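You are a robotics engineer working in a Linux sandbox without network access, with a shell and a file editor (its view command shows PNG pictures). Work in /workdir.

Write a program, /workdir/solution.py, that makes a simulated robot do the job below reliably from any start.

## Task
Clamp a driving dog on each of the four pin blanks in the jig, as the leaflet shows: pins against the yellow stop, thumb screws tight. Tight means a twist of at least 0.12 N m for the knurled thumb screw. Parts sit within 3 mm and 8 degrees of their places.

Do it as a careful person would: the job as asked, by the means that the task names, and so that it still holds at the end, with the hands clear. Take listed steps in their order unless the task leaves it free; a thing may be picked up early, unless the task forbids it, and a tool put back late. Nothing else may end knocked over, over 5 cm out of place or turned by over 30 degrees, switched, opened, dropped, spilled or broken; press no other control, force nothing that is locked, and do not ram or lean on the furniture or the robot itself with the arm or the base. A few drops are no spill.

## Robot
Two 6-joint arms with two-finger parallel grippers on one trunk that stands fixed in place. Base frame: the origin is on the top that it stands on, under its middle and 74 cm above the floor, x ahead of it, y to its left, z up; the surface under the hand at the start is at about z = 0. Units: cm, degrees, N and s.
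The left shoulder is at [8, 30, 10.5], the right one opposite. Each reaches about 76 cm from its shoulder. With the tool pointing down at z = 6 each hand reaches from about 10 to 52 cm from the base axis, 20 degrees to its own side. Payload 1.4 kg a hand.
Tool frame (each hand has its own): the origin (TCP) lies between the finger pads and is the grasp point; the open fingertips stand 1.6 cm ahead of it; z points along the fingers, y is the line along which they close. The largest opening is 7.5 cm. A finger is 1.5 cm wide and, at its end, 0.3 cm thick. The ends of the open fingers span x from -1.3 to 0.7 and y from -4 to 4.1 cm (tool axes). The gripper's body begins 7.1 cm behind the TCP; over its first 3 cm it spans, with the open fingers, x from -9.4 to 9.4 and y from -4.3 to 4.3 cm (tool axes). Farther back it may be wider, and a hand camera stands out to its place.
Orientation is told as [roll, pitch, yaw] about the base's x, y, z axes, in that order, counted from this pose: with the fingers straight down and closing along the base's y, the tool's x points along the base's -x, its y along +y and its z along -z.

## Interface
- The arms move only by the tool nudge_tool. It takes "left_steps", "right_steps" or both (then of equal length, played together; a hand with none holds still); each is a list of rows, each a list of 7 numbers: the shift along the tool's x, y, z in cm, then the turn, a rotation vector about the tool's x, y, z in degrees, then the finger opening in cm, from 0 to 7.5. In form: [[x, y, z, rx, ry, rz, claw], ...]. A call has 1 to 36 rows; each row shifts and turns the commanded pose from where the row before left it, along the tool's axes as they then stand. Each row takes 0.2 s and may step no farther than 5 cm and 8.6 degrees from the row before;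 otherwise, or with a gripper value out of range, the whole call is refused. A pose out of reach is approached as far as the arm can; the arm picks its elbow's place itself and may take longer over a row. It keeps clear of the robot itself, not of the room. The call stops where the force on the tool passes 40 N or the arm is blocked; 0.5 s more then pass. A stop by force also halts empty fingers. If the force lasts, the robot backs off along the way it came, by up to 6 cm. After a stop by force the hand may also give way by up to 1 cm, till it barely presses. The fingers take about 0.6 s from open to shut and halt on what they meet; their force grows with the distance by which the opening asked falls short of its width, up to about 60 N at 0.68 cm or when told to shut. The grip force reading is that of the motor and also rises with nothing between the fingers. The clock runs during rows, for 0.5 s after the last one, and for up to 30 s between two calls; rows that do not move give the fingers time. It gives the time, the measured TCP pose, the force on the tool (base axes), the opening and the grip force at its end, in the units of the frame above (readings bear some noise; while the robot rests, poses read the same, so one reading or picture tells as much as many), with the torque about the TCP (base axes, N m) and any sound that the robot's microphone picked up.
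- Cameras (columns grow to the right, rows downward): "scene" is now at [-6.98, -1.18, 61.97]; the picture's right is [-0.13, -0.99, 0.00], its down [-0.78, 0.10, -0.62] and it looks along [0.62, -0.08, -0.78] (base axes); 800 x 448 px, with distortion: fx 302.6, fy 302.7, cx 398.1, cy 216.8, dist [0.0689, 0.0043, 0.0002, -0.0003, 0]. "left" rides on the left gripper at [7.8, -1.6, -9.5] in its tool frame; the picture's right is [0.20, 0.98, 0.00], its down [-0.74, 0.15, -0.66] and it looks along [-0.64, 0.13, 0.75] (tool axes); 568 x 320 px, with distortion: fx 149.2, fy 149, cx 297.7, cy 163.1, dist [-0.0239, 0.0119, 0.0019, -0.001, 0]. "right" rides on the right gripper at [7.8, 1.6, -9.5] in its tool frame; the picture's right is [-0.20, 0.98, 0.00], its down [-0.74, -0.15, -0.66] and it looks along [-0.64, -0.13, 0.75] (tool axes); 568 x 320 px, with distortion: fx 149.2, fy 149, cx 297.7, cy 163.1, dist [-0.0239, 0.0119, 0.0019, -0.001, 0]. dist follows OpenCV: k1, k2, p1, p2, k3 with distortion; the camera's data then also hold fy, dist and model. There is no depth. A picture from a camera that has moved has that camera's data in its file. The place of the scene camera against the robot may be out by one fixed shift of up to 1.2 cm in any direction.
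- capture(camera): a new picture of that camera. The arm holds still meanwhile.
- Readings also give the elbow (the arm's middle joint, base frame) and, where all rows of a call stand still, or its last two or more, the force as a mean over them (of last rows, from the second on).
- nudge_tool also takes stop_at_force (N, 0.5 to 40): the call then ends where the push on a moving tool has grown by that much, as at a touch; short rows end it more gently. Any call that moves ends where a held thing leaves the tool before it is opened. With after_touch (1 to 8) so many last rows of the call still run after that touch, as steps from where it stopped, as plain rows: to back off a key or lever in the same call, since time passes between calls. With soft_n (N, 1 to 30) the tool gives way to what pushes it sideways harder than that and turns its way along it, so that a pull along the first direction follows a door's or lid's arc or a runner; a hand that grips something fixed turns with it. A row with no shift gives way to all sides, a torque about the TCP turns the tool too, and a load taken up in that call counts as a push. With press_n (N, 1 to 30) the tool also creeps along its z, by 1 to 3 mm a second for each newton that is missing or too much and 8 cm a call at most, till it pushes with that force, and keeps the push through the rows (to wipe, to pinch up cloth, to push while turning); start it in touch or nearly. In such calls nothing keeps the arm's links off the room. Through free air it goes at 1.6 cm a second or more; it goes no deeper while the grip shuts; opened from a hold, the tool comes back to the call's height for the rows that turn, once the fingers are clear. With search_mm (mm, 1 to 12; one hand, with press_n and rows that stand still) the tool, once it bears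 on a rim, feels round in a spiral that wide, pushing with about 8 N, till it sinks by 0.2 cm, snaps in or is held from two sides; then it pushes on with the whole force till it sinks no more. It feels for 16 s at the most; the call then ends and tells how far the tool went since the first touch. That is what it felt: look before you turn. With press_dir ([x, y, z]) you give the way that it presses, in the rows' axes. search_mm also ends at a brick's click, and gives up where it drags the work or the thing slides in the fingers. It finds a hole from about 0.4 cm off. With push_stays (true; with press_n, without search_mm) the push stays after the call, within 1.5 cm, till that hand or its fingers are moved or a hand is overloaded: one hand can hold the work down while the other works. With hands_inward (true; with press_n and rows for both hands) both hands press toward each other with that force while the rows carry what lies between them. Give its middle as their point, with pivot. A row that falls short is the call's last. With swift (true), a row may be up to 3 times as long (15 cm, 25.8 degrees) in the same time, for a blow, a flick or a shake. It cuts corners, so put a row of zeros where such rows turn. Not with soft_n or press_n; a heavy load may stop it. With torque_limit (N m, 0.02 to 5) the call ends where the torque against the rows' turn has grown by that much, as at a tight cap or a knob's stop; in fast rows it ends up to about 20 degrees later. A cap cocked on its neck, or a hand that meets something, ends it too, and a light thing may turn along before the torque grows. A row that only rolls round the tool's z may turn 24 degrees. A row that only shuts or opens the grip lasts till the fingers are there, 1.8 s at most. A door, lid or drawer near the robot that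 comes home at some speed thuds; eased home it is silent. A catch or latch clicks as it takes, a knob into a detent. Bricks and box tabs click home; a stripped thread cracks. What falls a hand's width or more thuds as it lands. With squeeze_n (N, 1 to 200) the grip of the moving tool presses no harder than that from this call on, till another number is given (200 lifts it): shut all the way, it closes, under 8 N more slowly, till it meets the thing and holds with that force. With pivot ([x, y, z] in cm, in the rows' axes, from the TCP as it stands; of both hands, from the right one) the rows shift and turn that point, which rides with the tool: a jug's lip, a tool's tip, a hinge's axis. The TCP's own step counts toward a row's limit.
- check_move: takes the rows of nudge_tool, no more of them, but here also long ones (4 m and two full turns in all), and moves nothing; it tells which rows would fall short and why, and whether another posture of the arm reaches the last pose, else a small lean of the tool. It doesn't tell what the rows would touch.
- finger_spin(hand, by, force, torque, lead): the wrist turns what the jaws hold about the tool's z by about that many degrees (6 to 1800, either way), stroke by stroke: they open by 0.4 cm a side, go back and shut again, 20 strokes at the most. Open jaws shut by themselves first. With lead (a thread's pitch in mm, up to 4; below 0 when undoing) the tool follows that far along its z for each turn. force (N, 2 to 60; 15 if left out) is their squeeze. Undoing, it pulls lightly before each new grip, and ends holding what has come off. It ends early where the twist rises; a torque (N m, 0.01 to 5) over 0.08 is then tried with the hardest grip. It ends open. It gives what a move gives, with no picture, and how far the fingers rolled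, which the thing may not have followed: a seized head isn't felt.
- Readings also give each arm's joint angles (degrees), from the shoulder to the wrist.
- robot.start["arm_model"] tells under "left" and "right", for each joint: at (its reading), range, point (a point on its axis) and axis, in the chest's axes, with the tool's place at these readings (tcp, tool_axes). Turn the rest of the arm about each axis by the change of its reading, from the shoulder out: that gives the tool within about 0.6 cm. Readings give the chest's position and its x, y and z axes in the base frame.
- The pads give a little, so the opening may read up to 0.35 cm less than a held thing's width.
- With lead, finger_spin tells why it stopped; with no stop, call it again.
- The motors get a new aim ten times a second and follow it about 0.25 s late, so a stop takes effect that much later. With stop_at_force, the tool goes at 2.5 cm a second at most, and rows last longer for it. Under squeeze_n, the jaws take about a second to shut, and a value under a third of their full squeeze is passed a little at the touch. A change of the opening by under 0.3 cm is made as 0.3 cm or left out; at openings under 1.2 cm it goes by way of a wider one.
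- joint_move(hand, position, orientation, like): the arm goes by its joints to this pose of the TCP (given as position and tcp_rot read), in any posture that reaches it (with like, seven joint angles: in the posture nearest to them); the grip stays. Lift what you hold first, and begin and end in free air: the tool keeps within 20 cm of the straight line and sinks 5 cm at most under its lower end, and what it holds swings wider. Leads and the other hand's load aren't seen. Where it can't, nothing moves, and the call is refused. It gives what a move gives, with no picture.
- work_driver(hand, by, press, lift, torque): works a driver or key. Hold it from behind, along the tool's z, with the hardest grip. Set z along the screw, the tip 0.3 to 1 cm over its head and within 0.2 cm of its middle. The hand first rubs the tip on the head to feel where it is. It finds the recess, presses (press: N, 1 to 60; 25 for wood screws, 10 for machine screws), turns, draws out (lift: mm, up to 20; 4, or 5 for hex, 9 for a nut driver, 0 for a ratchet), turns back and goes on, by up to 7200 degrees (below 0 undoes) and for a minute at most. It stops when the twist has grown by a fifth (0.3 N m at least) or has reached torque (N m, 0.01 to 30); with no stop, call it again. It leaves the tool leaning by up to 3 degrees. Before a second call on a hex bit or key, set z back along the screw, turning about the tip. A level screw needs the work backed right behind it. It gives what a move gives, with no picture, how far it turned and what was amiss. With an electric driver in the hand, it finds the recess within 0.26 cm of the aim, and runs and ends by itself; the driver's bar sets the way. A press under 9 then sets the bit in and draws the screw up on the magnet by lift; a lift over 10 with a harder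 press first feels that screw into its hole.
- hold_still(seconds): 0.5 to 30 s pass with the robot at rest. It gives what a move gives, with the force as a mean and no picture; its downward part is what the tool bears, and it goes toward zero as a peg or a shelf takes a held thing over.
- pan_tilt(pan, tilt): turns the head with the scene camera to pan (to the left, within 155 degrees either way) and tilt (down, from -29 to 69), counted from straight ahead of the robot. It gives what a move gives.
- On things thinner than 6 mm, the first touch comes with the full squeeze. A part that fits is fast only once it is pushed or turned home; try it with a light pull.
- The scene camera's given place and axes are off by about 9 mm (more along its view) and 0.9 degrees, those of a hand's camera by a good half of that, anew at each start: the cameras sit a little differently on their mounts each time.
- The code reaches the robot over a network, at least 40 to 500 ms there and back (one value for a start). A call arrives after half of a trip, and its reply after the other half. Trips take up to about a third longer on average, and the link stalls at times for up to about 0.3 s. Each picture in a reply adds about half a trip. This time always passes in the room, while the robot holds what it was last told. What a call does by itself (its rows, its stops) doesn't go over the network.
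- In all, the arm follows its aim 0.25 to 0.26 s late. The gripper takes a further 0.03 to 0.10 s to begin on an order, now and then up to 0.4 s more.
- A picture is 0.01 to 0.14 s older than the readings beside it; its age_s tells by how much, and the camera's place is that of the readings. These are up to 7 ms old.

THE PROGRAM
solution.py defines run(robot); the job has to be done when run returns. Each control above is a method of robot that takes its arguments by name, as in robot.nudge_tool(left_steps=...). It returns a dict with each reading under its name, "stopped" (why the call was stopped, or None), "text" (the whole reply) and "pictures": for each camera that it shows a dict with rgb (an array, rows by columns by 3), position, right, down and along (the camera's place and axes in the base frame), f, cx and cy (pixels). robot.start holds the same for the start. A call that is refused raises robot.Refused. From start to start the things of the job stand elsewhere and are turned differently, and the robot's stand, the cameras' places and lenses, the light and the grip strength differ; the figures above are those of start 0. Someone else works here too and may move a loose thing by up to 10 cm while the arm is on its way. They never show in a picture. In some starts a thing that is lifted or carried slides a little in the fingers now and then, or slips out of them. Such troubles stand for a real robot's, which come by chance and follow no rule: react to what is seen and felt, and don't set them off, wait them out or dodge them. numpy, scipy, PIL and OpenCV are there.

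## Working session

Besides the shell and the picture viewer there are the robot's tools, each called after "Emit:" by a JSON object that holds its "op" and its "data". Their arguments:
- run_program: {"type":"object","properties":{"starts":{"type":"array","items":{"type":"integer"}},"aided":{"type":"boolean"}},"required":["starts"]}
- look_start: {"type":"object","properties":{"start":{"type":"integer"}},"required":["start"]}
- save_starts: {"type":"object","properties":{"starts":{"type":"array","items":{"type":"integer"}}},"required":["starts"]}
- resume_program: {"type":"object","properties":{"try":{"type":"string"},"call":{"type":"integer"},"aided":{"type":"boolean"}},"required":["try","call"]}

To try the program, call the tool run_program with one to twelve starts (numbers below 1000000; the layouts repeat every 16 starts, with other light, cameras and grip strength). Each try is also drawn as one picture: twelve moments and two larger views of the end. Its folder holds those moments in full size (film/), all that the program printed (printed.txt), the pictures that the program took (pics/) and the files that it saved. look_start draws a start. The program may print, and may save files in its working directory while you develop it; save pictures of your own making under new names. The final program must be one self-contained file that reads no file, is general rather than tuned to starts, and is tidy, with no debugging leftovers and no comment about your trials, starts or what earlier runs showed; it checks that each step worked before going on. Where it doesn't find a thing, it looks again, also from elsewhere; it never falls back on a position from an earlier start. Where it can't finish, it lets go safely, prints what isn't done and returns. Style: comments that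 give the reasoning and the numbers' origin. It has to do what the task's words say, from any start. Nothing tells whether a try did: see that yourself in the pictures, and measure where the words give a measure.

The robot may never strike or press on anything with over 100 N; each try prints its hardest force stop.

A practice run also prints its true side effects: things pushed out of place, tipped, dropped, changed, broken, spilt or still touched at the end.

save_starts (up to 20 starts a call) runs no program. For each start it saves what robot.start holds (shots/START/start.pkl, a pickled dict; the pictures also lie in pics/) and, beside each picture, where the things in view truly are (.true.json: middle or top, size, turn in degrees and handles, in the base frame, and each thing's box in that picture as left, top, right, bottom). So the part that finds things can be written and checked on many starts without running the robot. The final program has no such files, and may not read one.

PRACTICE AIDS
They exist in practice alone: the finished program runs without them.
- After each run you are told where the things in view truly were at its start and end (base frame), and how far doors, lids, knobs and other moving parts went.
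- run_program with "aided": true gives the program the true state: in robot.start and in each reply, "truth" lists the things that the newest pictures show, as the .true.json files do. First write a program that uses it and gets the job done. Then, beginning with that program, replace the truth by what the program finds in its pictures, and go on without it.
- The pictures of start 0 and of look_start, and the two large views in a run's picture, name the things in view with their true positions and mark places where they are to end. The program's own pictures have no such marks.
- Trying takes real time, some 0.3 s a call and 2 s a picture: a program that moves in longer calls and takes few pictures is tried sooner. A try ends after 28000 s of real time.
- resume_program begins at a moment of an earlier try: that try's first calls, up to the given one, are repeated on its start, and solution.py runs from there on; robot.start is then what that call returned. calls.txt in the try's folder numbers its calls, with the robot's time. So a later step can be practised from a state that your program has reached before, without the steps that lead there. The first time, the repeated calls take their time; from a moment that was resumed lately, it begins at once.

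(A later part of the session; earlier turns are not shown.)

```bash
cd /workdir; cat /tmp/dry_made.txt; cat dev/ctx.sh; cat dev/dbg.py
```

```text
A1 dog [ 38. -44.] -76 pin [34. 26.] -117 scr [ 18. -39.] -60
layout 1 leaflet True
   dog | r0 l0 | r2 l8 | r1 l0 | r3 l8
   pin | l3 l8 Pr [-20 -14  96] sl2.4 sl2.4 | l2 l8 sl2.4 sl2.4 | l1 l15 Pr [-40 -22 109] sl2.4 sl2.4 | r0 l19 Pl [ 90 -22 109] sr2.4 sr2.4
   screw | r1 l8 tr25/5 | r0 l0 tr25/5 | r2 l8 tr25/5 | r3 l8 tr25/5
 Pr [-50 -14  96]   ext +x+y-x-y [53.4 43.6  9.3 62.2] worst 0.31 ['reach', 'reach'] arm gap 6.2 rows 3013 time 195
A2 dog [ 37. -47.] -75 pin [32. 26.] -112 scr [ 17. -42.] -105
layout 1 leaflet True
   dog | r0 l0 | r2 l8 | r1 l0 | r3 l8
   pin | l3 l8 Pr [-20 -14  96] sl2.4 sl2.4 | l2 l8 sl2.4 sl2.4 | l1 l15 Pr [-40 -22 109] sl2.4 sl2.4 | r0 l18 Pl [-10 -14  96] Pl [-20 -22 109] sr2.4 sr2.4
   screw | r1 l8 tr25/5 | r0 l0 tr25/5 | r2 l8 tr25/5 | r3 l15 tr25/5
 Pr [-50 -14  96]   ext +x+y-x-y [53.  42.3  7.1 62.5] worst 0.31 ['reach', 'reach'] arm gap 6.1 rows 3035 time 331
A3 dog [ 39. -43.] -84 pin [28. 25.] -120 scr [ 23. -44.] -67
layout 1 leaflet True
   dog | r1 l0 | r0 l0 | r2 l8 | r3 l8
   pin | l3 l8 Pr [-20 -14  96] sl2.4 sl2.4 | l2 l8 sl2.4 sl2.4 | r0 l19 Pl [-10 -14  96] sr2.4 sr2.4 | l1 l15 Pr [-40 -22 109] sl2.4 sl2.4
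   screw | r0 l8 Pl [ 70 -14  96] tr25/5 | r1 l8 tr25/5 | r2 l8 tr25/5 | r3 l15 tr25/5 Pl [  0 -14  96]
 Pr [-50 -14  96]   ext +x+y-x-y [53.8 39.8  5.7 62.2] worst 0.31 ['reach', 'reach'] arm gap 5.0 rows 3068 time 593
B1 dog [13. -9.] -170 pin [75. 11.] -168 scr [23. 15.] 170
layout 1 leaflet True
   dog | r3 l30 | r2 l15 | r1 l8 | r0 l0
   pin | l0 l46 Pr [ 40 -14  96] Pr [ 10 -22 109] sl2.4 sl2.4 | l1 l52 sl2.4 sl2.4 | l2 l62 sl2.4 sl2.4 | l3 l63 sl2.4 sl2.4
   screw | r0 l15 Pl [-10 -14  96] tr25/5 | r1 l23 Pl [-20 -22 109] tr25/5 | r2 l23 tr16/20 | r3 l30 tr13/35
 Pr [ 90 -22 109]   ext +x+y-x-y [81.4 42.3  7.5 44.9] worst 0.23 ['insert', 'place'] arm gap 6.4 rows 2852 time 466
B2 dog [15. -7.] -159 pin [74. 11.] 169 scr [29. 16.] 177
layout 1 leaflet True
   dog | r3 l30 | r2 l23 | r0 l8 | r1 l8
   pin | l0 l36 Pr [ 90 -22 109] sl2.4 sl2.4 | l1 l47 sl2.4 sl2.4 | l2 l57 sl2.4 sl2.4 NOPLAN
  !! -0.9 -8.4 left ['glide', 'straight', 'draw_closer', 'errand_for', 'errand_for'] [[13.0, 59.0, 51.0, 20.0, 92.0, 1.0], [18.0, 50.0, 66.0, 17.0, 111.0, 18.0]]
 | l3 l59 sl2.4 sl2.4
   screw | l0 l15 tl19/15 | r1 l23 Pl [-10 -22 109] tr25/5 | r2 l23 tr16/20 | r3 l30 Pl [-10 -14  96] tr13/35
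 Pr [ 90 -22 109]   ext +x+y-x-y [78.7 40.6  7.5 43.7] worst -0.86 ['draw_closer', 'errand_for'] arm gap 7.0 rows 2795 time 337
B3 dog [16. -7.] 156 pin [75.  8.] -180 scr [29. 14.] 172
layout 1 leaflet True
   dog | r3 l30 | r0 l8 | r2 l15 | r1 l8
   pin | l0 l37 Pr [ 40 -14  96] Pr [ 90 -22 109] sl2.4 sl2.4 | l1 l57 sl2.4 sl2.4 | l2 l54 sl2.4 sl2.4 NOPLAN
   TROUBLE the pin rest is out of reach ['dry', 'fit_next', 'fit_next', 'fetch', 'errand_for', 'errand_for', 'draw_closer']
   ext +x+y-x-y [78.7 35.5  3.  43.6] worst 0.23 ['insert', 'place'] arm gap 10.2 rows 1269 time 70
C1 dog [ 26. -63.] -86 pin [20. -7.] -97 scr [ 10. -60.] -65
layout 1 leaflet True
   dog | r2 l8 | r3 l8 | r1 l8 | r0 l15
   pin | r2 l8 sr2.4 sr2.4 | r3 l0 sr2.4 sr2.4 | r1 l8 sr2.4 sr2.4 | r0 l8 sr2.4 sr2.4
   screw | r1 l8 tr25/5 | r2 l8 tr25/5 | r0 l8 tr25/5 | r3 l8 tr25/5
 Pr [-90 -22 109]   ext +x+y-x-y [52.8  9.8 10.6 77.6] worst 0.31 ['reach', 'reach'] arm gap 15.8 rows 3024 time 288
C2 dog [ 28. -65.] -74 pin [20. -8.] -74 scr [ 12. -59.] -103
layout 1 leaflet True
   dog | r3 l8 | r2 l8 | r0 l15 | r1 l15
   pin | r2 l8 sr2.4 sr2.4 | r3 l0 sr2.4 sr2.4 | r0 l8 sr2.4 sr2.4 | r1 l8 sr2.4 sr2.4
   screw | r1 l8 tr25/5 | r0 l8 tr25/5 | r2 l8 tr25/5 | r3 l8 tr25/5
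 Pr [-90 -22 109]   ext +x+y-x-y [52.9  8.5 10.6 77.3] worst 0.31 ['reach', 'reach'] arm gap 18.3 rows 2997 time 199
D1 dog [ 37. -68.] -74 pin [33. -7.] -99 scr [ 18. -62.] -114
layout 1 leaflet True
   dog | r3 l15 | r2 l15 | r1 l23 | r0 l30
   pin | r0 l8 sr2.4 sr2.4 | r3 l8 sr2.4 sr2.4 | r1 l12 sr2.4 sr2.4 | r2 l12 sr2.4 sr2.4
   screw | r2 l8 tr25/5 | r1 l8 tr25/5 | r3 l8 tr25/5 | r0 l15 tr25/5
 Pr [ 60 -14  96]   ext +x+y-x-y [53.6  2.9  5.9 78.4] worst 0.22 ['insert', 'place'] arm gap 20.4 rows 2891 time 119
D2 dog [ 40. -64.] -69 pin [32. -6.] -77 scr [ 22. -64.] -106
layout 1 leaflet True
   dog | r3 l15 | r2 l15 | r1 l23 | r0 l30
   pin | r2 l8 sr2.4 sr2.4 | r3 l8 sr2.4 sr2.4 | r1 l8 sr2.4 sr2.4 | r0 l12 sr2.4 sr2.4
   screw | r2 l8 tr25/5 | r1 l8 tr25/5 | r3 l8 tr25/5 | r0 l15 tr25/5
 Pr [ 60 -14  96]   ext +x+y-x-y [53.5  5.2  5.9 76.7] worst 0.22 ['insert', 'place'] arm gap 18.2 rows 2881 time 114
E1 dog [ 28. -43.] -92 pin [22. 14.] -111 scr [ 14. -41.] -79
layout 1 leaflet True
   dog | r3 l0 | r2 l0 | r0 l0 | r1 l0
   pin | r0 l9 sr2.4 sr2.4 | l3 l8 Pr [-40 -22 109] sl2.4 sl2.4 | l2 l8 sl2.4 sl2.4 | r1 l12 Pl [-10 -14  96] sr2.4 sr2.4
   screw | r2 l8 tr25/5 | r0 l0 tr25/5 | r3 l8 tr25/5 | r1 l0 tr25/5
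 Pr [ 90 -22 109]   ext +x+y-x-y [52.9 39.4 11.5 57.8] worst 0.31 ['reach', 'reach'] arm gap 6.3 rows 3124 time 162
F1 dog [ 49. -41.] -72 pin [45. 14.] -57 scr [ 27. -45.] -80
layout 1 leaflet True
   dog | r2 l8 | r0 l8 | r1 l15 | r3 l23
   pin | l3 l15 Pr [-20 -14  96] sl2.4 sl2.4 | l2 l17 sl2.4 sl2.4 | r1 l31 Pl [  0 -14  96] sr2.4 sr2.4 | r0 l31 sr2.4 sr2.4
   screw | r1 l15 tr25/5 | r0 l15 tr25/5 | r2 l15 tr21/10 | r3 l23 tr18/20
 Pr [ 90 -22 109]   ext +x+y-x-y [61.8 35.9  4.9 55.2] worst 0.28 ['insert', 'place'] arm gap 15.0 rows 2917 time 91
G1 dog [ 36. -23.] -88 pin [28. 45.] -87 scr [ 20. -22.] -66
layout 1 leaflet True
   dog | r0 l8 | r1 l8 | r2 l15 Pl [-30 -22 109] | r3 l30
   pin | l2 l8 Pr [ 10 -14  96] sl2.4 sl2.4 | l1 l8 sl2.4 sl2.4 Pr [-10 -22 109] | l3 l8 sl2.4 sl2.4 | l0 l8 sl2.4 sl2.4
   screw | r0 l8 Pl [ 60 -14  96] Pl [ 10 -22 109] tr25/5 | l3 l23 Pr [  0 -14  96]
  !! -0.3 24.1 left ['glide', 'go', 'reach', 'reach', 'take'] [[12.0, -20.0, 107.0, 78.0, 90.0, -0.0], [72.0, 39.0, 62.0, 56.0, 88.0, -4.0]]

  !! -0.3 24.1 left ['glide', 'go', 'reach', 'reach', 'take'] [[72.0, 39.0, 62.0, 56.0, 88.0, -4.0], [72.0, 39.0, 62.0, 56.0, 88.0, -4.0]]

  !! -0.5 24.8 left ['glide', 'straight', 'reach', 'reach', 'take'] [[72.0, 40.0, 62.0, 55.0, 88.0, -4.0], [72.0, 42.0, 63.0, 53.0, 88.0, -4.0]]

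  !! -0.5 25.8 left ['glide', 'straight', 'reach', 'reach', 'take'] [[72.0, 42.0, 63.0, 53.0, 88.0, -4.0], [72.0, 45.0, 63.0, 50.0, 88.0, -4.0]]

  !! -1.4 25.6 left ['glide', 'lift', 'take', 'fetch', 'fit_next'] [[72.0, 45.0, 62.0, 51.0, 88.0, -4.0], [72.0, 44.0, 57.0, 56.0, 88.0, -4.0]]

  !! -0.8 25.2 left ['glide', 'go', 'bring', 'insert', 'place'] [[73.0, 43.0, 56.0, 59.0, 87.0, -5.0], [29.0, 0.0, 99.0, 59.0, 90.0, -1.0]]
 tl25/5 | r1 l15 Pl [-10 -14  96] tr25/5 | r2 l23 tr17/20
 Pr [  0 -14  96]   ext +x+y-x-y [52.7 58.4 10.2 43.8] worst -1.39 ['take', 'fetch'] arm gap 2.5 rows 2890 time 72
H1 dog [ 37. -52.] -86 pin [29.  9.] -99 scr [ 21. -52.] -110
layout 1 leaflet True
   dog | r1 l0 | r3 l8 | r0 l8 | r2 l8
   pin | r3 l12 sr2.4 sr2.4 | r0 l12 sr2.4 sr2.4 | r2 l12 sr2.4 sr2.4 | r1 l19 Pl [-10 -22 109] sr2.4 sr2.4
   screw | r1 l8 tr25/5 | r0 l8 tr25/5 | r2 l8 tr25/5 | r3 l8 tr25/5
 Pr [ 80 -14  96]   ext +x+y-x-y [52.7 40.6  7.7 65.1] worst 0.31 ['reach', 'reach'] arm gap 9.1 rows 2970 time 83
I1 dog [70.  6.] -11 pin [ 11. -11.] 9 scr [ 62. -14.] 18
layout 1 leaflet False
   dog NOPLAN
   TROUBLE no arm can bring a dog to an open station ['dry', 'fit_next', 'fit_next', 'fetch']
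Traceback (most recent call last):
  File "/workdir/dev/dry2.py", line 35, in <module>
    else: D.bench=lambda i,c:made(n); D.dry(1)
                                      ~~~~~^^^
  File "/workdir/dev/dry.py", line 48, in dry
    print('   ext +x+y-x-y',EXT.round(1),'worst',worst[0],worst[1][2:],'arm gap',round(GAP[0],1),'rows',rows[0],'time',round(time.time()-t0),flush=True)
                                                          ~~~~~~~~^^^^
TypeError: 'NoneType' object is not subscriptable
#!/bin/bash
# ctx.sh run_start k n [width]: the n log lines before the k-th RECOVER
L=/workdir/runs/$1/log.txt; at=$(grep -n '^RECOVER' $L | sed -n "$2p" | cut -d: -f1)
head -n $at $L | grep -v 'fingers q\|^SAVED\|TEXT stopped\|^STOPPED' | sed 's/ lead \[.*//; s/\[ */[/g; s/  */ /g; s/ tw / t/; s/in jig/@/' | tail -n $3 | cut -c1-${4:-150}

# ---- dev hooks
import pickle, time, traceback, os
np.set_printoptions(precision=2,suppress=True,linewidth=200)
_LOG=open('log.txt','w')
def log(*a): print(*a,file=_LOG,flush=True)
_N=[0]; _CUR={}
def _wrap(cls,name,after=None,before=None):
    f=getattr(cls,name)
    def g(self,*a,**k):
        if before: before(self,*a,**k)
        r=f(self,*a,**k)
        if after: after(self,r,*a,**k)
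        return r
    setattr(cls,name,g)
def _flush():
    if 'im' in _CUR:
        cv2.imwrite(_CUR['name'],_CUR['im'][::-1,::-1] if _CUR['flip'] else _CUR['im'],[1,85]); _CUR.clear()
def _view(self,v,arm=None,picture=None):
    _flush(); _N[0]+=1
    s=3 if arm else 2
    _CUR.update(s=s,name=f'v{_N[0]:03d}.jpg',flip=bool(arm),im=cv2.resize(np.clip(v.image[...,::-1]*1.15,0,255).astype(np.uint8),None,fx=s,fy=s,interpolation=cv2.INTER_CUBIC))
    log(f'-- view {_N[0]} {arm.side if arm else "scene"} call {_CALLS[0]}', arm.pose()[:3,3] if arm else '')
_wrap(Bench,'view',_view)
def _paint(view,group,col):
    if 'im' not in _CUR: return
    P,S=view.outline(group,2.5); M=inv(view.eye.pose())@group[0].pose(); s=_CUR['s']
    for u in view.pixels(apply(M,P)):
        cv2.circle(_CUR['im'],tuple(np.rint(((u+.5)*s-.5)*16).astype(int)),13,col,-1,cv2.LINE_AA,4)
_spot=Worker.spot
def spot(self,view,thing,*spreads,group=None,**k):
    was=inv(view.eye.pose())@thing.pose()
    r=_spot(self,view,thing,*spreads,group=group,**k)
    now=inv(view.eye.pose())@thing.pose()
    if r: log(f'   {thing.kind} q={r.quality:.2f} n={r.count} s={r.surprise:.1f} moved',gap(was,now),*(('in jig',(inv(self.jig.pose())@thing.pose())[:3,3],(inv(self.jig.pose())@thing.pose())[:3,2 if thing.kind=='screw' else 0]*57.3) if thing.kind in STORES and thing.parent not in self.stores.values() else ('z',thing.pose()[2,3].round(2))))
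    else:
        f=view.fit(group or [thing]); log(f'   {thing.kind} NOT SEEN q={f.quality:.2f} n={f.count} s={f.surprise:.1f}')
    _paint(view,group or [thing],(0,255,0) if r else (0,0,255))
    return r
Worker.spot=spot
_wrap(Bench,'find',lambda s,r,t,v:log('   find',t.kind,r,t.pose()[:2,3] if t.known() else '',np.degrees(np.arctan2(*t.pose()[1::-1,0])).round(1) if t.known() else ''))
_wrap(Arm,'move',lambda s,r,p,*a,**k:log(f'      move {s.side} n={len(p)} short',r,'q',s.q.round(1),'tw',s.twist,'w',s.width,'lead',s.lead.ravel()) )
_wrap(Arm,'trim',lambda s,r,*a,**k:log(f'   trim left {r:.3f}'))
_wrap(Arm,'grip',lambda s,r,*a,**k:log(f'   grip {r}'))
_wrap(Handler,'probe',lambda s,r,*a,**k:log(f'   ENTER depth {r:.2f}'))
_wrap(Handler,'caught',lambda s,r,*a,**k:log(f'   CAUGHT {r}'))
_wrap(Job,"plan",lambda s,r,*a,**k:r and log(f'PLAN {r[0].part.kind} {s.parts[r[0].part.kind].index(r[0].part)} -> {r[1]} {r[0].arm.side} w={r[0].width} hold',r[0].hold[:3,3],'z',(r[0].part.pose()@r[0].hold)[:3,2]))
_wrap(Job,'turning_grasp',lambda s,r,*a:log('TURN',r[0].arm.side,len(r[1]),'z',r[1][0][:3,2]))
_wrap(Job,'sliding_grasp',lambda s,r,*a:log('SLIDE',r[0].arm.side,'stroke',round(r[1],2),'z',r[0].hold[:3,2]))
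_CALLS=[0]; _REC=[]
_wrap(Arm,'send',lambda s,r,c,*a,**k:_REC.append(('send',s.side,np.array(c),np.array(r[s.side+'_joint angles'])[JOINTS],r[s.side+'_ft_force'],r[s.side+'_moment'],r['clock'])))
_wrap(Arm,'read',lambda s,r,*a:_REC.append(('read',s.side,s.q.copy(),s.reading.copy(),s.held and s.held.kind)))
_wrap(View,'accept',lambda s,r,t,f:_REC.append(('fit',getattr(s.eye.parent,'side',None),t.kind,f.pose,f.weight,f.pull,s.eye.local(),t.pose())))
class Spy:
    def __init__(s,r): s.__dict__['r']=r
    def __getattr__(s,n):
        f=getattr(s.r,n)
        if n in('start','Refused'): return f
        def g(**k):
            _CALLS[0]+=1; r=f(**k)
            if r.get('stopped'): log('STOPPED',r['stopped'])
            t=[l for l in r.get('text','').split('\n') if l and not l.startswith(('clock','left_','right_','chest','head pan','stops so far','left joints allow','right joints allow'))]
            if t and n!='capture': log('   TEXT',' | '.join(t)[:400])
            s.__dict__['last']=r
            return r
        return g
def save(job,name):
    r=job.robot; job.robot=None
    for a in job.arms: a.robot=None
    try: pickle.dump(_state(job),open(name,'wb'))
    finally:
        job.robot=r
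        for a in job.arms: a.robot=r
    log('SAVED',name,'call',_CALLS[0])
def _state(job):
    things=[job.overhead.parent,job.overhead]+job.things+[t for a in job.arms for t in (a.eye,a.fingers,a.stand)]
    objs=[job.belief]+job.arms+things
    ref=lambda o: None if o is None else [k for k,x in enumerate(objs) if x is o][0]
    return dict(start={k:v for k,v in job._start.items()},x=job.belief.x,cov=job.belief.cov,things=[(ref(t.parent),t.nominal) for t in things],
        arms=[{**{k:v for k,v in a.__dict__.items() if isinstance(v,(np.ndarray,float,int))},'held':ref(a.held)} for a in job.arms],
        fitted={k:{y:ref(p) for y,p in d.items()} for k,d in job.fitted.items()},done=job.done,calls=_CALLS[0],drawn=job.drawn,failures=job.failures,
        errand=job.errand and (ref(job.errand[0].arm),ref(job.errand[0].part),{k:v for k,v in job.errand[0].__dict__.items() if k not in('arm','part')},job.errand[1]))
def restore(robot,st):
    class F: start=st['start']
    job=Supervisor(F); job.robot=robot; job._start=st['start']
    things=[job.overhead.parent,job.overhead]+job.things+[t for a in job.arms for t in (a.eye,a.fingers,a.stand)]
    objs=[job.belief]+job.arms+things
    job.belief.x,job.belief.cov=st['x'],st['cov']
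    for t,(p,n) in zip(things,st['things']): t.parent,t.nominal=None if p is None else objs[p],n
    for a,d in zip(job.arms,st['arms']):
        a.__dict__.update(d); a.robot=robot; a.held=None if d['held'] is None else objs[d['held']]
    job.fitted={k:{y:objs[p] for y,p in d.items()} for k,d in st['fitted'].items()}
    _CALLS[0]=st['calls']; job.done=st['done']; job.drawn=st.get('drawn',False); job.failures=st.get('failures',0)
    if st.get('errand'):
        a,p,d,y=st['errand']; g=Grasp.__new__(Grasp); g.__dict__.update(d,arm=objs[a],part=objs[p]); job.errand=g,y
    return job
def guarded(f):
    def run(robot):
        t=time.time()
        try: f(Spy(robot))
        except Exception: log(traceback.format_exc()); print(traceback.format_exc()[-400:])
        pickle.dump(_REC,open('rec.pkl','wb'))
        _flush(); print('calls',_CALLS[0],'views',_N[0],'real',round(time.time()-t),'cpu',round(time.process_time()))
    return run
def _fit_next(s,kind):
    name=f'{kind}{len(s.done[kind])}'+(f'_{s.failures}' if s.failures else '')+'.pkl'
    save(s,name)
_wrap(Finder,'fit_next',before=_fit_next)
_see_held=Handler.see_held
def see_held(s,arm,home,**k):
    import copy
    st=_state(s); st.pop('start'); st=copy.deepcopy(st)
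    try: return _see_held(s,arm,home,**k)
    finally:
        if arm.held and arm.held.kind!='pin' and 'pictures' in s.robot.last and arm.side in s.robot.last['pictures']:
            objs=[s.belief]+s.things; os.makedirs('held',exist_ok=True)
            pickle.dump((st,arm.side,[k for k,o in enumerate(objs) if o is home][0],s.robot.last['pictures'][arm.side],arm.held.local()),open(f'held/{_N[0]:03d}.pkl','wb'))
Handler.see_held=see_held
_wrap(Arm,'resync',before=lambda s:log('   resync'))
def _rec(s,t):
    log('RECOVER',t,[f.name for f in traceback.extract_tb(t.__traceback__) if f.name!='g'][1:]); save(s,f'trouble{_CALLS[0]}.pkl')
_wrap(Supervisor,'recover',before=_rec)
_wrap(Job,'stroke',lambda s,r,*a:log('   STROKE',r))
_init=Supervisor.__init__
def _i(s,robot): _init(s,robot); s._start=robot.start
Supervisor.__init__=_i
_wrap(Finder,'hunt',lambda s,r,p:log('FOUND',p.kind,p.pose()[:3,3],'tilt',angle(p.pose()[:3,0 if p.kind=='pin' else 2],UP).round()),lambda s,p:log('HUNT',p.kind,p.nominal[:3,3]))
_wrap(Finder,'stopover',lambda s,r,p:log('STOPOVER',r[0].arm.side,'w',r[0].width,'z',(p.pose()@r[0].hold)[:3,2],'->',r[1].kind,r[2][:3,3],r[2][:3,2]))
_wrap(Supervisor,'put_back',before=lambda s,g:log('PUTBACK'))
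_wrap(Supervisor,'set_down',before=lambda s,g:log('SETDOWN'))
```

```bash
cd /workdir && grep -n '^RECOVER\|^FOUND\|^HUNT\|^STOPOVER\|^PUTBACK\|^SETDOWN\|^PLAN' runs/036_start321/log.txt | cut -c1-230 | head -30; echo; bash dev/ctx.sh 036_start321 1 25 170
```

```text
12:PLAN dog 3 -> -3.5 right w=1.38 hold [-0.  -0.2  1.2] z [-0.  0. -1.]
34:RECOVER right arm: stopped in row 12 (right hand): the held thing left the tool; the commanded pose is now the measured one ['fit_next', 'fit_next', 'fetch', 'take', 'lift', 'glide', 'move', 'send']
37:HUNT dog [ 35.3  -44.14   9.29]
70:FOUND dog [ 35.27 -47.15   5.57] tilt 52.0
71:STOPOVER right w 1.38 z [ 0.03  0.13 -0.99] -> dog block [3.2 3.2 5. ] [0. 0. 1.]
173:PLAN dog 3 -> 10.5 right w=1.38 hold [-0.   -0.5   1.11] z [ 0.08 -0.25 -0.97]
229:PLAN dog 1 -> 3.5 right w=1.38 hold [-0.   -0.35  1.16] z [-0.   -0.13 -0.99]
291:PLAN dog 2 -> -10.5 right w=1.38 hold [0.  0.2 1.2] z [ 0.  0. -1.]
315:RECOVER right arm: stopped in row 11 (right hand): the held thing left the tool; the commanded pose is now the measured one ['fit_next', 'fit_next', 'fetch', 'take', 'lift', 'glide', 'move', 'send']
318:HUNT dog [ 42.02 -44.17   9.86]
351:FOUND dog [ 41.87 -44.17   5.24] tilt 2.0
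352:PLAN dog 2 -> -10.5 right w=1.38 hold [-0.   -0.04  1.22] z [ 0.02 -0.15 -0.99]
431:PLAN dog 0 -> -3.5 right w=1.38 hold [0.   0.04 1.22] z [-0.01 -0.13 -0.99]
716:RECOVER the dog does not find its hole ['fit_next', 'fit_next', 'place', 'insert']
950:PLAN pin 3 -> 10.5 left w=1.2 hold [-0.57  0.    0.98] z [ 0.13  0.02 -0.99]
1038:PLAN pin 2 -> 3.5 left w=1.2 hold [-0.57  0.    0.98] z [ 0.13  0.02 -0.99]
1153:PLAN pin 0 -> -10.5 right w=1.2 hold [-0.44  0.15  0.93] z [ 0.23  0.19 -0.95]
1243:PLAN pin 1 -> -3.5 right w=1.2 hold [-0.44  0.29  0.89] z [ 0.21  0.33 -0.92]
1331:PLAN screw 0 -> -10.5 right w=2.18 hold [-0.2   0.11  0.98] z [ 0.11 -0.07 -0.99]
1524:PLAN screw 1 -> -3.5 right w=2.18 hold [-0.22  0.08  0.98] z [ 0.12 -0.05 -0.99]
1726:PLAN screw 2 -> 3.5 right w=2.18 hold [-0.36  0.21  1.18] z [ 0.22 -0.13 -0.97]
1919:PLAN screw 3 -> 10.5 right w=2.18 hold [-0.39  0.14  1.18] z [ 0.24 -0.09 -0.97]

-- view 2 right call 0 [15.83 -53.83 12.35]
-- view 3 scene call 0 
 find jig True [34.82 -17.11] 0.0
 find leaflet True [55.76 -8.08] -83.2
 find dog block True [37.44 -47.18] 87.4
 find pin rest True [28.35 20.06] 97.0
 find screw block True [25.19 -41.64] -2.4
PLAN dog 3 -> -3.5 right w=1.38 hold [-0. -0.2 1.2] z [-0. 0. -1.]
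 move right n=14 short [-0.01 -0.04 -0.25 0.03 -0.1 0.14] q [-32.5 13.5 89. 77.5 90.1 59.9] t0.06 w 2.52
-- view 4 right call 3 [34.32 -43.6 12.57]
 dog block q=0.79 n=334 s=4.8 moved [0.81 -0.01 -0.29 2.13 -0.87 2.17] z -0.0
 dog q=0.74 n=68 s=0.3 moved [-0. -0. -0. 0.41 0.29 0.64] z 5.0
 move right n=2 short [-0.02 -0.26 -0.27 -0.06 -0.09 -0.21] q [-31. 15.9 91.1 75.1 90.6 58.8] t-0.09 w 2.52
-- view 5 right call 5 [35.09 -43.8 10.45]
 dog block q=0.78 n=358 s=1.1 moved [-0.06 0.01 0. 0.01 -0.1 -0.1 ] z -0.0
 dog q=0.72 n=71 s=0.4 moved [-0.01 0. -0. 0.3 0.29 0.26] z 5.0
 move right n=4 short [0.06 -0.15 0.23 -0.11 0.08 0.45] q [-31.4 15.8 95. 70.3 90.5 57.9] t0.0 w 2.52
-- view 6 right call 7 [35.27 -43.9 8.74]
 dog block q=0.76 n=404 s=1.0 moved [0.04 -0.03 0.01 0.03 0.02 0.09] z -0.0
 dog q=0.68 n=79 s=0.4 moved [0.01 0.01 0. -0.05 0.13 -0.05] z 5.0
 move right n=8 short [0. 0.08 -0.09 0.03 0.02 -0.5 ] q [-31.4 16.6 99.9 64.6 90.4 58.8] t-0.02 w 2.52
 trim left 0.019
 grip 1.38
 resync
RECOVER right arm: stopped in row 12 (right hand): the held thing left the tool; the commanded pose is now the measured one ['fit_next', 'fit_next', 'fetch', 'take', 'lif
```

```bash
cd /workdir && grep -n '^RECOVER\|^FOUND\|^HUNT\|^STOPOVER\|^PUTBACK\|^SETDOWN\|^PLAN' runs/036_start330/log.txt | cut -c1-230 | head -40; echo;  grep -n '^RECOVER\|^FOUND\|^HUNT\|^STOPOVER\|^PUTBACK\|^SETDOWN' runs/036_start334/log.txt | cut -c1-230 | head -40
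```

```text
12:PLAN dog 0 -> -3.5 right w=1.38 hold [-0.  -0.2  1.2] z [-0.  0. -1.]
88:PLAN dog 2 -> 10.5 right w=1.38 hold [0.   0.35 1.16] z [-0.02 -0.13 -0.99]
141:PLAN dog 1 -> -10.5 right w=1.38 hold [-0.  -0.2  1.2] z [ 0.  0. -1.]
197:PLAN dog 3 -> 3.5 right w=1.38 hold [-0.   -0.04  1.22] z [-0.02 -0.13 -0.99]
220:RECOVER right arm: stopped in row 10 (right hand): the held thing left the tool; the commanded pose is now the measured one ['fit_next', 'fit_next', 'fetch', 'take', 'lift', 'glide', 'move', 'send']
223:HUNT dog [ 40.28 -51.31   9.54]
256:FOUND dog [ 40.24 -51.34   4.95] tilt 2.0
257:PLAN dog 3 -> 3.5 right w=1.38 hold [-0.   -0.5   1.11] z [-0.01 -0.24 -0.97]
293:RECOVER right arm: stopped in row 8 (right hand): the held thing left the tool; the commanded pose is now the measured one ['fit_next', 'fit_next', 'fetch', 'take', 'lift', 'glide', 'move', 'send']
296:HUNT dog [ 40.37 -51.3    8.72]
329:FOUND dog [ 40.21 -51.18   5.26] tilt 1.0
330:PLAN dog 3 -> 3.5 right w=1.38 hold [0.  0.2 1.2] z [ 0.02 -0.02 -1.  ]
399:PLAN pin 3 -> 10.5 left w=1.2 hold [-0.57  0.    0.98] z [ 0.13  0.02 -0.99]
484:PLAN pin 1 -> 3.5 left w=1.2 hold [-0.57  0.    0.98] z [ 0.13  0.02 -0.99]
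569:PLAN pin 2 -> -3.5 left w=1.2 hold [-0.44  0.    0.94] z [ 0.26  0.04 -0.97]
657:PLAN pin 0 -> -10.5 right w=1.2 hold [-0.44  0.29  0.89] z [ 0.21  0.33 -0.92]
744:PLAN screw 1 -> -10.5 right w=2.18 hold [-0.11  0.2   0.98] z [ 0.11 -0.07 -0.99]
762:RECOVER right arm: out of reach ['fit_next', 'fit_next', 'fetch', 'take', 'reach', 'straight', 'glide', 'move', 'send']
766:PLAN screw 2 -> -10.5 right w=2.18 hold [-0.11  0.2   0.98] z [ 0.11 -0.07 -0.99]
967:PLAN screw 3 -> -3.5 right w=2.18 hold [-0.15  0.18  0.98] z [ 0.12 -0.05 -0.99]
1173:PLAN screw 1 -> 3.5 right w=2.18 hold [-0.08  0.22  0.98] z [ 0.09 -0.09 -0.99]
1203:RECOVER the fingers do not get round the screw ['fit_next', 'fit_next', 'fetch', 'take', 'reach']
1207:PLAN screw 0 -> 10.5 right w=2.18 hold [-0.14  0.39  1.18] z [ 0.18 -0.18 -0.97]
1404:PLAN screw 1 -> 3.5 right w=2.18 hold [-0.08  0.22  0.98] z [ 0.1  -0.09 -0.99]
1434:RECOVER the fingers do not get round the screw ['fit_next', 'fit_next', 'fetch', 'take', 'reach']
1438:PLAN screw 1 -> 3.5 right w=2.18 hold [0.02 0.02 1.  ] z [-0.05 -0.11 -0.99]

726:RECOVER right arm: stopped in row 5 (right hand): the held thing left the tool; the commanded pose is now the measured one ['fit_next', 'fit_next', 'place', 'insert', 'bring', 'go', 'glide', 'move', 'send']
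729:HUNT screw [28.65  2.57 10.79]
761:FOUND screw [22.8   5.67  0.54] tilt 180.0
762:STOPOVER right w 0.6 z [ 0.49 -0.06 -0.87] -> table [21.21  5.3   1.3 ] [ 0.67  0.67 -0.31]
```

```bash
cd /workdir && sed -n 431,716p runs/036_start321/log.txt | grep -v 'fingers q\|^SAVED\|move right\|TEXT stopped' | sed 's/\[ */[/g; s/  */ /g; s/in jig/@/' | cut -c1-150 | head -90
```

```text
PLAN dog 0 -> -3.5 right w=1.38 hold [0. 0.04 1.22] z [-0.01 -0.13 -0.99]
-- view 65 right call 187 [41.37 -49.78 12.71]
 dog block q=0.84 n=196 s=2.6 moved [-0.2 -0.02 0.08 -0.08 0.19 0.04] z 0.04
 dog q=0.70 n=67 s=0.4 moved [-0.02 0.01 0. -0.3 -0.02 -0.73] z 5.03
-- view 66 right call 189 [41.51 -49.82 10.5 ]
 dog block q=0.84 n=214 s=0.5 moved [-0. 0.01 0.01 0.04 0.05 0.04] z 0.04
 dog q=0.70 n=72 s=0.3 moved [-0.01 0. 0. -0.18 -0.05 0.24] z 5.03
-- view 67 right call 191 [41.62 -50.27 8.73]
 dog block q=0.80 n=228 s=2.5 moved [-0.06 0.04 0.01 0.04 0.04 -0.07] z 0.04
 dog q=0.61 n=81 s=0.2 moved [-0.01 -0.01 0. -0.12 0.08 0.13] z 5.03
 trim left 0.069
 grip 1.38
-- view 68 right call 196 [41.53 -50.65 10.76]
 dog block q=0.93 n=122 s=0.6 moved [0.05 -0.07 0.01 -0.03 0.04 0.08] z 0.04
 dog q=0.68 n=44 s=2.3 moved [0.01 -0.09 -0. -3. 0.09 -0.04] @ [5.37 -33.49 9.49] [-57.22 3.08 0.36]
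-- view 69 right call 198 [35.92 -20.83 15.58]
 jig q=0.80 n=834 s=3.9 moved [-0.07 0.28 -0.08 0.06 0.17 0.07] z 0.02
 dog q=0.57 n=45 s=0.7 moved [-0. 0.03 -0.37 0.05 0.08 0.04] @ [-0.11 -4.21 14. ] [57.3 0.34 0.04]
-- view 70 right call 200 [36.04 -20.5 12.09]
 jig q=0.78 n=879 s=1.4 moved [0.02 -0.02 0.03 0.05 -0.03 -0.04] z 0.02
 dog q=0.54 n=41 s=0.1 moved [-0. 0. -0. 0.09 0.06 0.02] @ [-0.04 -3.6 10.4 ] [57.3 -0.06 -0.33]
-- view 71 right call 202 [35.95 -20.33 10.85]
 jig q=0.79 n=832 s=1.7 moved [0.01 0.01 0.03 0.04 -0.04 0.02] z 0.02
 dog q=0.66 n=37 s=0.1 moved [-0. 0. 0. 0.05 0.07 0.02] @ [-0.08 -3.44 9.17] [57.29 -0.01 1.14]
 trim left 0.032
-- view 72 right call 207 [36.02 -20.4 10.8 ]
 jig q=0.79 n=842 s=1.6 moved [-0. -0.01 0. 0. 0. 0. ] z 0.02
 dog q=0.64 n=38 s=0.1 moved [-0. 0. -0. 0.09 0.06 0.04] @ [0.01 -3.5 9.14] [57.28 0.01 1.41]
 trim left 0.028
-- view 73 right call 209 [36.08 -20.38 10.27]
 jig q=0.74 n=898 s=0.2 moved [0.02 -0.01 -0.01 0.02 0.05 0.01] z 0.02
 ENTER depth -0.00
-- view 74 right call 211 [36.04 -20.33 10.96]
 jig q=0.80 n=892 s=1.3 moved [0.01 -0.03 -0.02 -0.01 0.02 -0.05] z 0.02
 dog q=0.69 n=36 s=0.1 moved [-0. 0. 0. 0.06 0.06 0.05] @ [0.01 -3.4 9.31] [57.29 0.03 1.29]
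 trim left 0.032
-- view 75 right call 216 [36.04 -20.45 10.94]
 jig q=0.79 n=891 s=2.4 moved [0.02 -0.01 -0. -0.01 -0.02 -0. ] z 0.02
 dog q=0.57 n=38 s=0.1 moved [-0. 0.01 0.01 0.01 0.07 0.04] @ [0.01 -3.56 9.3 ] [57.29 0.01 1.27]
 trim left 0.022
-- view 76 right call 218 [36.06 -20.35 10.3 ]
 jig q=0.78 n=904 s=0.4 moved [-0.04 0.13 -0. 0. -0.05 0.26] z 0.02
 ENTER depth -0.02
-- view 77 right call 220 [36.17 -20.52 10.78]
 jig q=0.75 n=895 s=4.9 moved [-0.02 0.06 0.03 0.04 -0.03 0.08] z 0.02
 dog q=0.55 n=34 s=0.1 moved [-0. 0. 0. 0.07 0.01 0.04] @ [0.17 -3.68 9.1 ] [57.29 -0.17 1.29]
 trim left 0.021
-- view 78 right call 224 [36.01 -20.54 10.78]
 jig q=0.76 n=924 s=1.1 moved [0.01 -0.02 -0. -0.01 0. -0.02] z 0.02
 dog q=0.65 n=39 s=0.1 moved [-0. 0. 0.01 0.02 0.07 0.04] @ [-0.03 -3.63 9.13] [57.29 -0.19 0.81]
 trim left 0.027
-- view 79 right call 226 [36.08 -20.48 10.23]
 jig q=0.76 n=907 s=0.2 moved [-0.04 0.04 -0.07 -0.04 0.09 0.14] z 0.02
 ENTER depth -0.02
-- view 80 right call 228 [36.15 -20.4 10.82]
 jig q=0.74 n=897 s=0.6 moved [-0.01 0.02 0.01 0. -0.01 0.05] z 0.02
 dog q=0.57 n=33 s=0.1 moved [-0. 0. 0.01 0.06 0.03 0.05] @ [0.13 -3.54 9.16] [57.29 -0.03 1.1 ]
 trim left 0.040
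-- view 81 right call 232 [36.12 -20.34 10.87]
 jig q=0.77 n=893 s=1.9 moved [-0.01 -0.01 0.01 0.01 0.01 -0.02] z 0.02
 dog q=0.65 n=35 s=0.1 moved [-0. 0. 0. 0.07 0.02 0.04] @ [0.1 -3.44 9.21] [57.29 -0.04 1.11]
 trim left 0.032
-- view 82 right call 235 [36.11 -20.34 10.86]
 jig q=0.74 n=899 s=0.7 moved [0. -0.01 0. 0. -0. -0.01] z 0.02
 dog q=0.64 n=37 s=0.1 moved [-0. 0. -0.01 0.11 0.04 0.06] @ [0.08 -3.43 9.19] [57.29 -0. 1.07]
 trim left 0.028
-- view 83 right call 237 [36.11 -20.3 10.24]
 jig q=0.75 n=905 s=0.2 moved [-0.02 -0. -0.06 -0.02 0.12 0.04] z 0.02
 ENTER depth -0.02
-- view 84 right call 239 [36.03 -20.43 10.89]
 jig q=0.78 n=820 s=0.7 moved [-0. 0.02 -0.01 0.01 0.01 0.03] z 0.02
 dog q=0.63 n=38 s=0.1 moved [-0. 0. 0.01 0. 0.06 0.04] @ [0.02 -3.56 9.25] [57.28 0.03 1.57]
 trim left 0.025
-- view 85 right call 241 [36.02 -20.4 10.92]
 jig q=0.80 n=821 s=0.2 moved [-0. -0. -0. -0. 0.01 0. ] z 0.02
 dog q=0.60 n=36 s=0.1 moved [-0. 0. 0.01 0.01 0.06 0.05] @ [0. -3.51 9.27] [57.28 0.14 1.59]
 trim left 0.023
-- view 86 right call 243 [36.06 -20.39 10.27]
 jig q=0.73 n=899 s=0.2 moved [0. -0.01 -0.01 0.01 0.08 0. ] z 0.02
 ENTER depth 0.00
-- view 87 right call 245 [36.06 -20.37 10.96]
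 jig q=0.80 n=891 s=0.1 moved [-0. -0. -0.01 -0. 0.01 0. ] z 0.02
 dog q=0.61 n=37 s=0.1 moved [-0. 0. 0. 0.03 0.07 0.04] @ [0.04 -3.48 9.3 ] [57.29 0.1 1.26]
 trim left 0.015
-- view 88 right call 249 [35.99 -20.53 10.87]
 jig q=0.81 n=891 s=2.0 moved [0.01 -0.01 -0.01 -0. -0.01 -0.01] z 0.02
 dog q=0.56 n=39 s=0.1 moved [-0. 0. 0.01 0.04 0.06 0.03] @ [-0.05 -3.65 9.22] [57.29 -0.01 1.07]
 trim left 0.028
-- view 89 right call 251 [35.97 -20.51 10.26]
 jig q=0.74 n=908 s=0.1 moved [-0.02 -0.01 -0.02 0.04 0.11 -0.02] z 0.02
```

```bash
cd /workdir && bash dev/ctx.sh 036_start330 4 28 150; echo; bash dev/ctx.sh 036_start330 3 8 250
```

```text
PLAN screw 1 -> 3.5 right w=2.18 hold [-0.08 0.22 0.98] z [0.09 -0.09 -0.99]
 move right n=26 short [0.02 0.08 0.09 -0.1 0.15 0.26] q [-43.3 -20.5 125.7 68.8 90. -0.7] t0.06 w 3.18
-- view 180 right call 579 [17.82 -41.35 10.13]
 screw block q=0.89 n=154 s=0.2 moved [0.04 0.01 0.01 -0.03 -0.05 -0.03] z -0.05
 screw q=0.89 n=28 s=0.1 moved [-0. 0.01 -0. 0.05 0. -0.01] z 2.65
 move right n=2 short [0.17 0.03 -0.09 -0.24 0.07 0.15] q [-43.5 -19.5 129.7 64.1 90. -0.6] t0.03 w 3.18
-- view 181 right call 581 [17.86 -41.48 8.06]
 screw block q=0.88 n=153 s=0.7 moved [-0. -0.03 0.01 -0.03 -0.04 -0.04] z -0.05
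 screw q=0.84 n=30 s=0.1 moved [-0. 0. -0. 0. -0.03 0. ] z 2.64
 move right n=4 short [-0. -0.09 0.12 -0.07 0. -0. ] q [-43.4 -18. 133.2 58.8 90. -0.5] t0.07 w 3.18
-- view 182 right call 583 [18.21 -41.73 6.13]
 screw block q=0.87 n=157 s=1.8 moved [0.02 0.01 0.01 -0.04 -0.01 0.03] z -0.05
 screw q=0.89 n=33 s=0.4 moved [0.01 0. -0. 0.03 -0.09 -0. ] z 2.64
 TEXT right hand out of reach, approached as far as the arm can: row 4 (row 4: the arm would meet the robot's body; short by 0.4 cm and 0.0 degrees)
 resync
 resync
 move right n=7 short [-0.07 1.41 2.28 -3.64 -0.02 -0.1 ] q [-43.6 -17.2 135.2 55.7 89.9 -0.7] t-0.01 w 3.18
 move right n=1 short [-0. -0.22 -0. 0.11 -0. 0. ] q [-43.5 -13.9 135.2 54. 90. -0.8] t0.07 w 3.18
 move right n=1 short [0. -0.24 0. 0.12 0. -0. ] q [-43.5 -13.9 135.2 54. 89.9 -0.8] t-0.03 w 3.18
 move right n=1 short [0. -0.23 0. 0.01 0. 0. ] q [-43.6 -13.9 135.2 54.2 89.9 -0.8] t-0.01 w 3.18
 move right n=1 short [0. -0.2 -0. 0. -0. -0. ] q [-43.6 -14. 135.2 54.1 89.9 -0.8] t-0.03 w 3.18
 move right n=1 short [-0. 0.01 -0. 0. -0. -0. ] q [-43.6 -14.2 135.2 54.1 89.9 -0.7] t0.0 w 3.18
 move right n=1 short [0. -0. -0. -0. 0. -0.] q [-43.6 -14.2 135.2 54.1 89.9 -0.7] t0.0 w 3.18
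 move right n=1 short [-0. 0. 0. -0. 0. -0.] q [-43.6 -14.2 135.2 54.1 89.9 -0.7] t0.0 w 3.18
 move right n=1 short [0. -0. -0. -0. 0. -0.] q [-43.6 -14.2 135.2 54.1 89.9 -0.7] t0.0 w 3.18
 move right n=1 short [0. 0. -0. -0. 0. 0.] q [-43.6 -14.2 135.2 54.1 89.9 -0.7] t0.03 w 3.18
 trim left 0.028
RECOVER the fingers do not get round the screw ['fit_next', 'fit_next', 'fetch', 'take', 'reach']

 screw q=0.88 n=30 s=0.1 moved [-0. 0.01 -0. 0.01 -0.06 -0. ] z 2.65
 move right n=4 short [0.22 -0.22 0.17 -0.16 -0.05 0.15] q [-42.7 -18.5 133.4 58.9 88.9 -9.8] t0.0 w 3.22
-- view 120 right call 355 [18.09 -41.83 6.12]
 screw block q=0.75 n=201 s=0.3 moved [0.01 0.01 -0.01 0.02 -0. 0. ] z -0.05
 screw q=0.81 n=33 s=0.1 moved [-0. 0. -0. -0.04 -0.07 -0. ] z 2.64
 TEXT right hand out of reach, approached as far as the arm can: row 3 (row 3: the arm would meet the robot's body; short by 0.5 cm and 1.0 degrees)
 resync
RECOVER right arm: out of reach ['fit_next', 'fit_next', 'fetch', 'take', 'reach', 'straight', 'glide', 'move', 'send']
```

```bash
cd /workdir && sed -n 700,950p runs/036_start321/log.txt | grep -v 'fingers q\|^SAVED\|move right\|TEXT stopped\|jig q\|trim left\|^-- view' | sed 's/\[ */[/g; s/  */ /g; s/in jig/@/' | cut -c1-150 | head -60
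```

```text
 dog q=0.68 n=35 s=0.1 moved [-0. -0. -0.02 0.04 0.03 0.03] @ [-0.01 -3.52 9.27] [57.29 0.09 1.27]
 dog q=0.72 n=37 s=0.1 moved [-0. -0. -0.02 0.04 0.04 0.04] @ [-0.02 -3.54 9.25] [57.28 0.11 1.32]
 ENTER depth -0.07
RECOVER the dog does not find its hole ['fit_next', 'fit_next', 'place', 'insert']
 resync
 dog q=0.63 n=40 s=0.1 moved [0. 0.01 0. 0.02 0.04 0. ] @ [-0.11 -3.77 14.13] [57.3 -0.14 -0.25]
 dog q=0.54 n=36 s=0.0 moved [0. -0. -0. 0.01 0.03 -0.01] @ [-0.14 -3.34 10.34] [57.3 -0.06 -0.4 ]
 dog q=0.64 n=35 s=0.1 moved [-0. 0. -0.01 0.04 0.02 0.03] @ [0.18 -3.53 9.39] [57.28 0.07 1.66]
 dog q=0.62 n=34 s=0.1 moved [-0. 0. -0.01 0.06 0.02 0.03] @ [0.06 -3.55 9.39] [57.28 0.04 1.4 ]
 dog q=0.70 n=35 s=0.0 moved [-0. -0. -0.01 0.04 0.02 0.03] @ [0.06 -3.55 9.41] [57.28 -0. 1.4 ]
 dog q=0.62 n=34 s=0.1 moved [-0. 0. -0.01 0.04 0.02 0.02] @ [0.06 -3.5 9.44] [57.28 -0.01 1.39]
 ENTER depth -0.08
 dog q=0.64 n=34 s=0.1 moved [0. 0. -0.01 0.04 0.01 0.02] @ [0.2 -3.66 9.24] [57.27 -0.03 1.75]
 dog q=0.63 n=35 s=0.0 moved [-0. 0. -0. 0.02 0.04 0.02] @ [0.01 -3.53 9.27] [57.28 0.06 1.31]
 dog q=0.73 n=36 s=0.0 moved [-0. -0. -0.01 0.03 0.04 0.03] @ [0. -3.54 9.26] [57.28 0.1 1.32]
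 ENTER depth -0.08
 dog q=0.65 n=33 s=0.0 moved [0. 0. -0. 0.01 0.02 0.02] @ [0.08 -3.55 9.31] [57.28 -0.04 1.55]
 dog q=0.74 n=36 s=0.0 moved [-0. 0. 0. -0.01 0.04 0.03] @ [-0.04 -3.6 9.29] [57.28 0.01 1.32]
 ENTER depth -0.07
 dog q=0.68 n=36 s=0.1 moved [0. -0. -0.01 0.05 0.02 0.03] @ [0.23 -3.51 9.25] [57.28 -0.02 1.5 ]
 dog q=0.67 n=37 s=0.0 moved [-0. 0. -0.01 0.06 0.03 0.01] @ [0.03 -3.48 9.17] [57.29 -0.05 1.08]
 dog q=0.69 n=38 s=0.1 moved [-0. -0. -0.01 0.07 0.04 0.01] @ [0.02 -3.44 9.19] [57.29 -0.03 1.14]
 ENTER depth -0.09
 dog q=0.72 n=38 s=0.1 moved [-0. -0. -0.01 0.02 0.03 0.03] @ [-0.06 -3.54 9.37] [57.29 0.06 1.13]
 dog q=0.66 n=35 s=0.1 moved [-0. -0. -0.01 0.04 0.02 0.03] @ [0.05 -3.49 9.41] [57.28 0.07 1.43]
 ENTER depth -0.10
 dog q=0.74 n=33 s=0.0 moved [-0. 0. -0.01 0.04 0.02 0.03] @ [0.1 -3.46 9.27] [57.28 0.06 1.35]
 dog q=0.68 n=37 s=0.0 moved [-0. 0. 0. 0.02 0.03 0.02] @ [-0.05 -3.69 9.19] [57.29 0.03 0.98]
 dog q=0.65 n=36 s=0.0 moved [-0. 0. -0. 0. 0.04 0.02] @ [-0.05 -3.65 9.18] [57.29 0.08 1.07]
 ENTER depth -0.06
 dog q=0.65 n=37 s=0.1 moved [-0. -0. -0.02 0.07 0. 0.03] @ [0.04 -3.4 9.3 ] [57.28 0.05 1.61]
 dog q=0.68 n=35 s=0.0 moved [-0. 0. -0. 0.04 0.02 0.03] @ [0.1 -3.57 9.27] [57.27 0.02 1.76]
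 ENTER depth -0.07
 dog q=0.64 n=34 s=0.1 moved [-0. -0. -0.01 0.06 0.02 0.02] @ [0.14 -3.6 9.36] [57.28 -0.16 1.58]
 dog q=0.68 n=38 s=0.0 moved [-0. -0. -0.01 0.05 0.04 0.02] @ [-0.09 -3.53 9.39] [57.29 -0.12 1.05]
 dog q=0.72 n=38 s=0.0 moved [-0. 0. -0. 0.01 0.04 0.02] @ [-0.06 -3.51 9.39] [57.29 -0.1 1.14]
 ENTER depth -0.07
 dog q=0.60 n=33 s=0.1 moved [-0. -0. -0.01 0.04 0.02 0.03] @ [0.11 -3.44 9.15] [57.28 0.22 1.33]
 dog q=0.65 n=37 s=0.1 moved [-0. -0. -0.01 0.08 0.02 0.02] @ [0.04 -3.32 9.19] [57.29 0.25 1.2 ]
 dog q=0.67 n=35 s=0.1 moved [-0. -0. -0.01 0.07 0.01 0.03] @ [0.07 -3.31 9.2 ] [57.28 0.27 1.3 ]
 ENTER depth -0.11
 dog q=0.63 n=34 s=0.1 moved [0. 0. -0.01 0.02 0.02 0.02] @ [0.12 -3.48 9.31] [57.28 0.15 1.52]
 dog q=0.68 n=36 s=0.0 moved [-0. 0. -0. -0. 0.03 0.01] @ [-0.05 -3.76 9.18] [57.29 0.06 1.09]
 dog q=0.71 n=36 s=0.0 moved [0. 0. 0.01 -0.01 0.04 0.02] @ [-0.05 -3.75 9.19] [57.29 0.04 1.07]
 ENTER depth 0.71
 dog q=0.84 n=65 s=0.9 moved [-0.03 0.01 -0. -0.53 0.41 0.1 ] @ [-0.03 -3.49 5.64] [57.3 0.09 -0.41]
PLAN pin 3 -> 10.5 left w=1.2 hold [-0.57 0. 0.98] z [0.13 0.02 -0.99]
```

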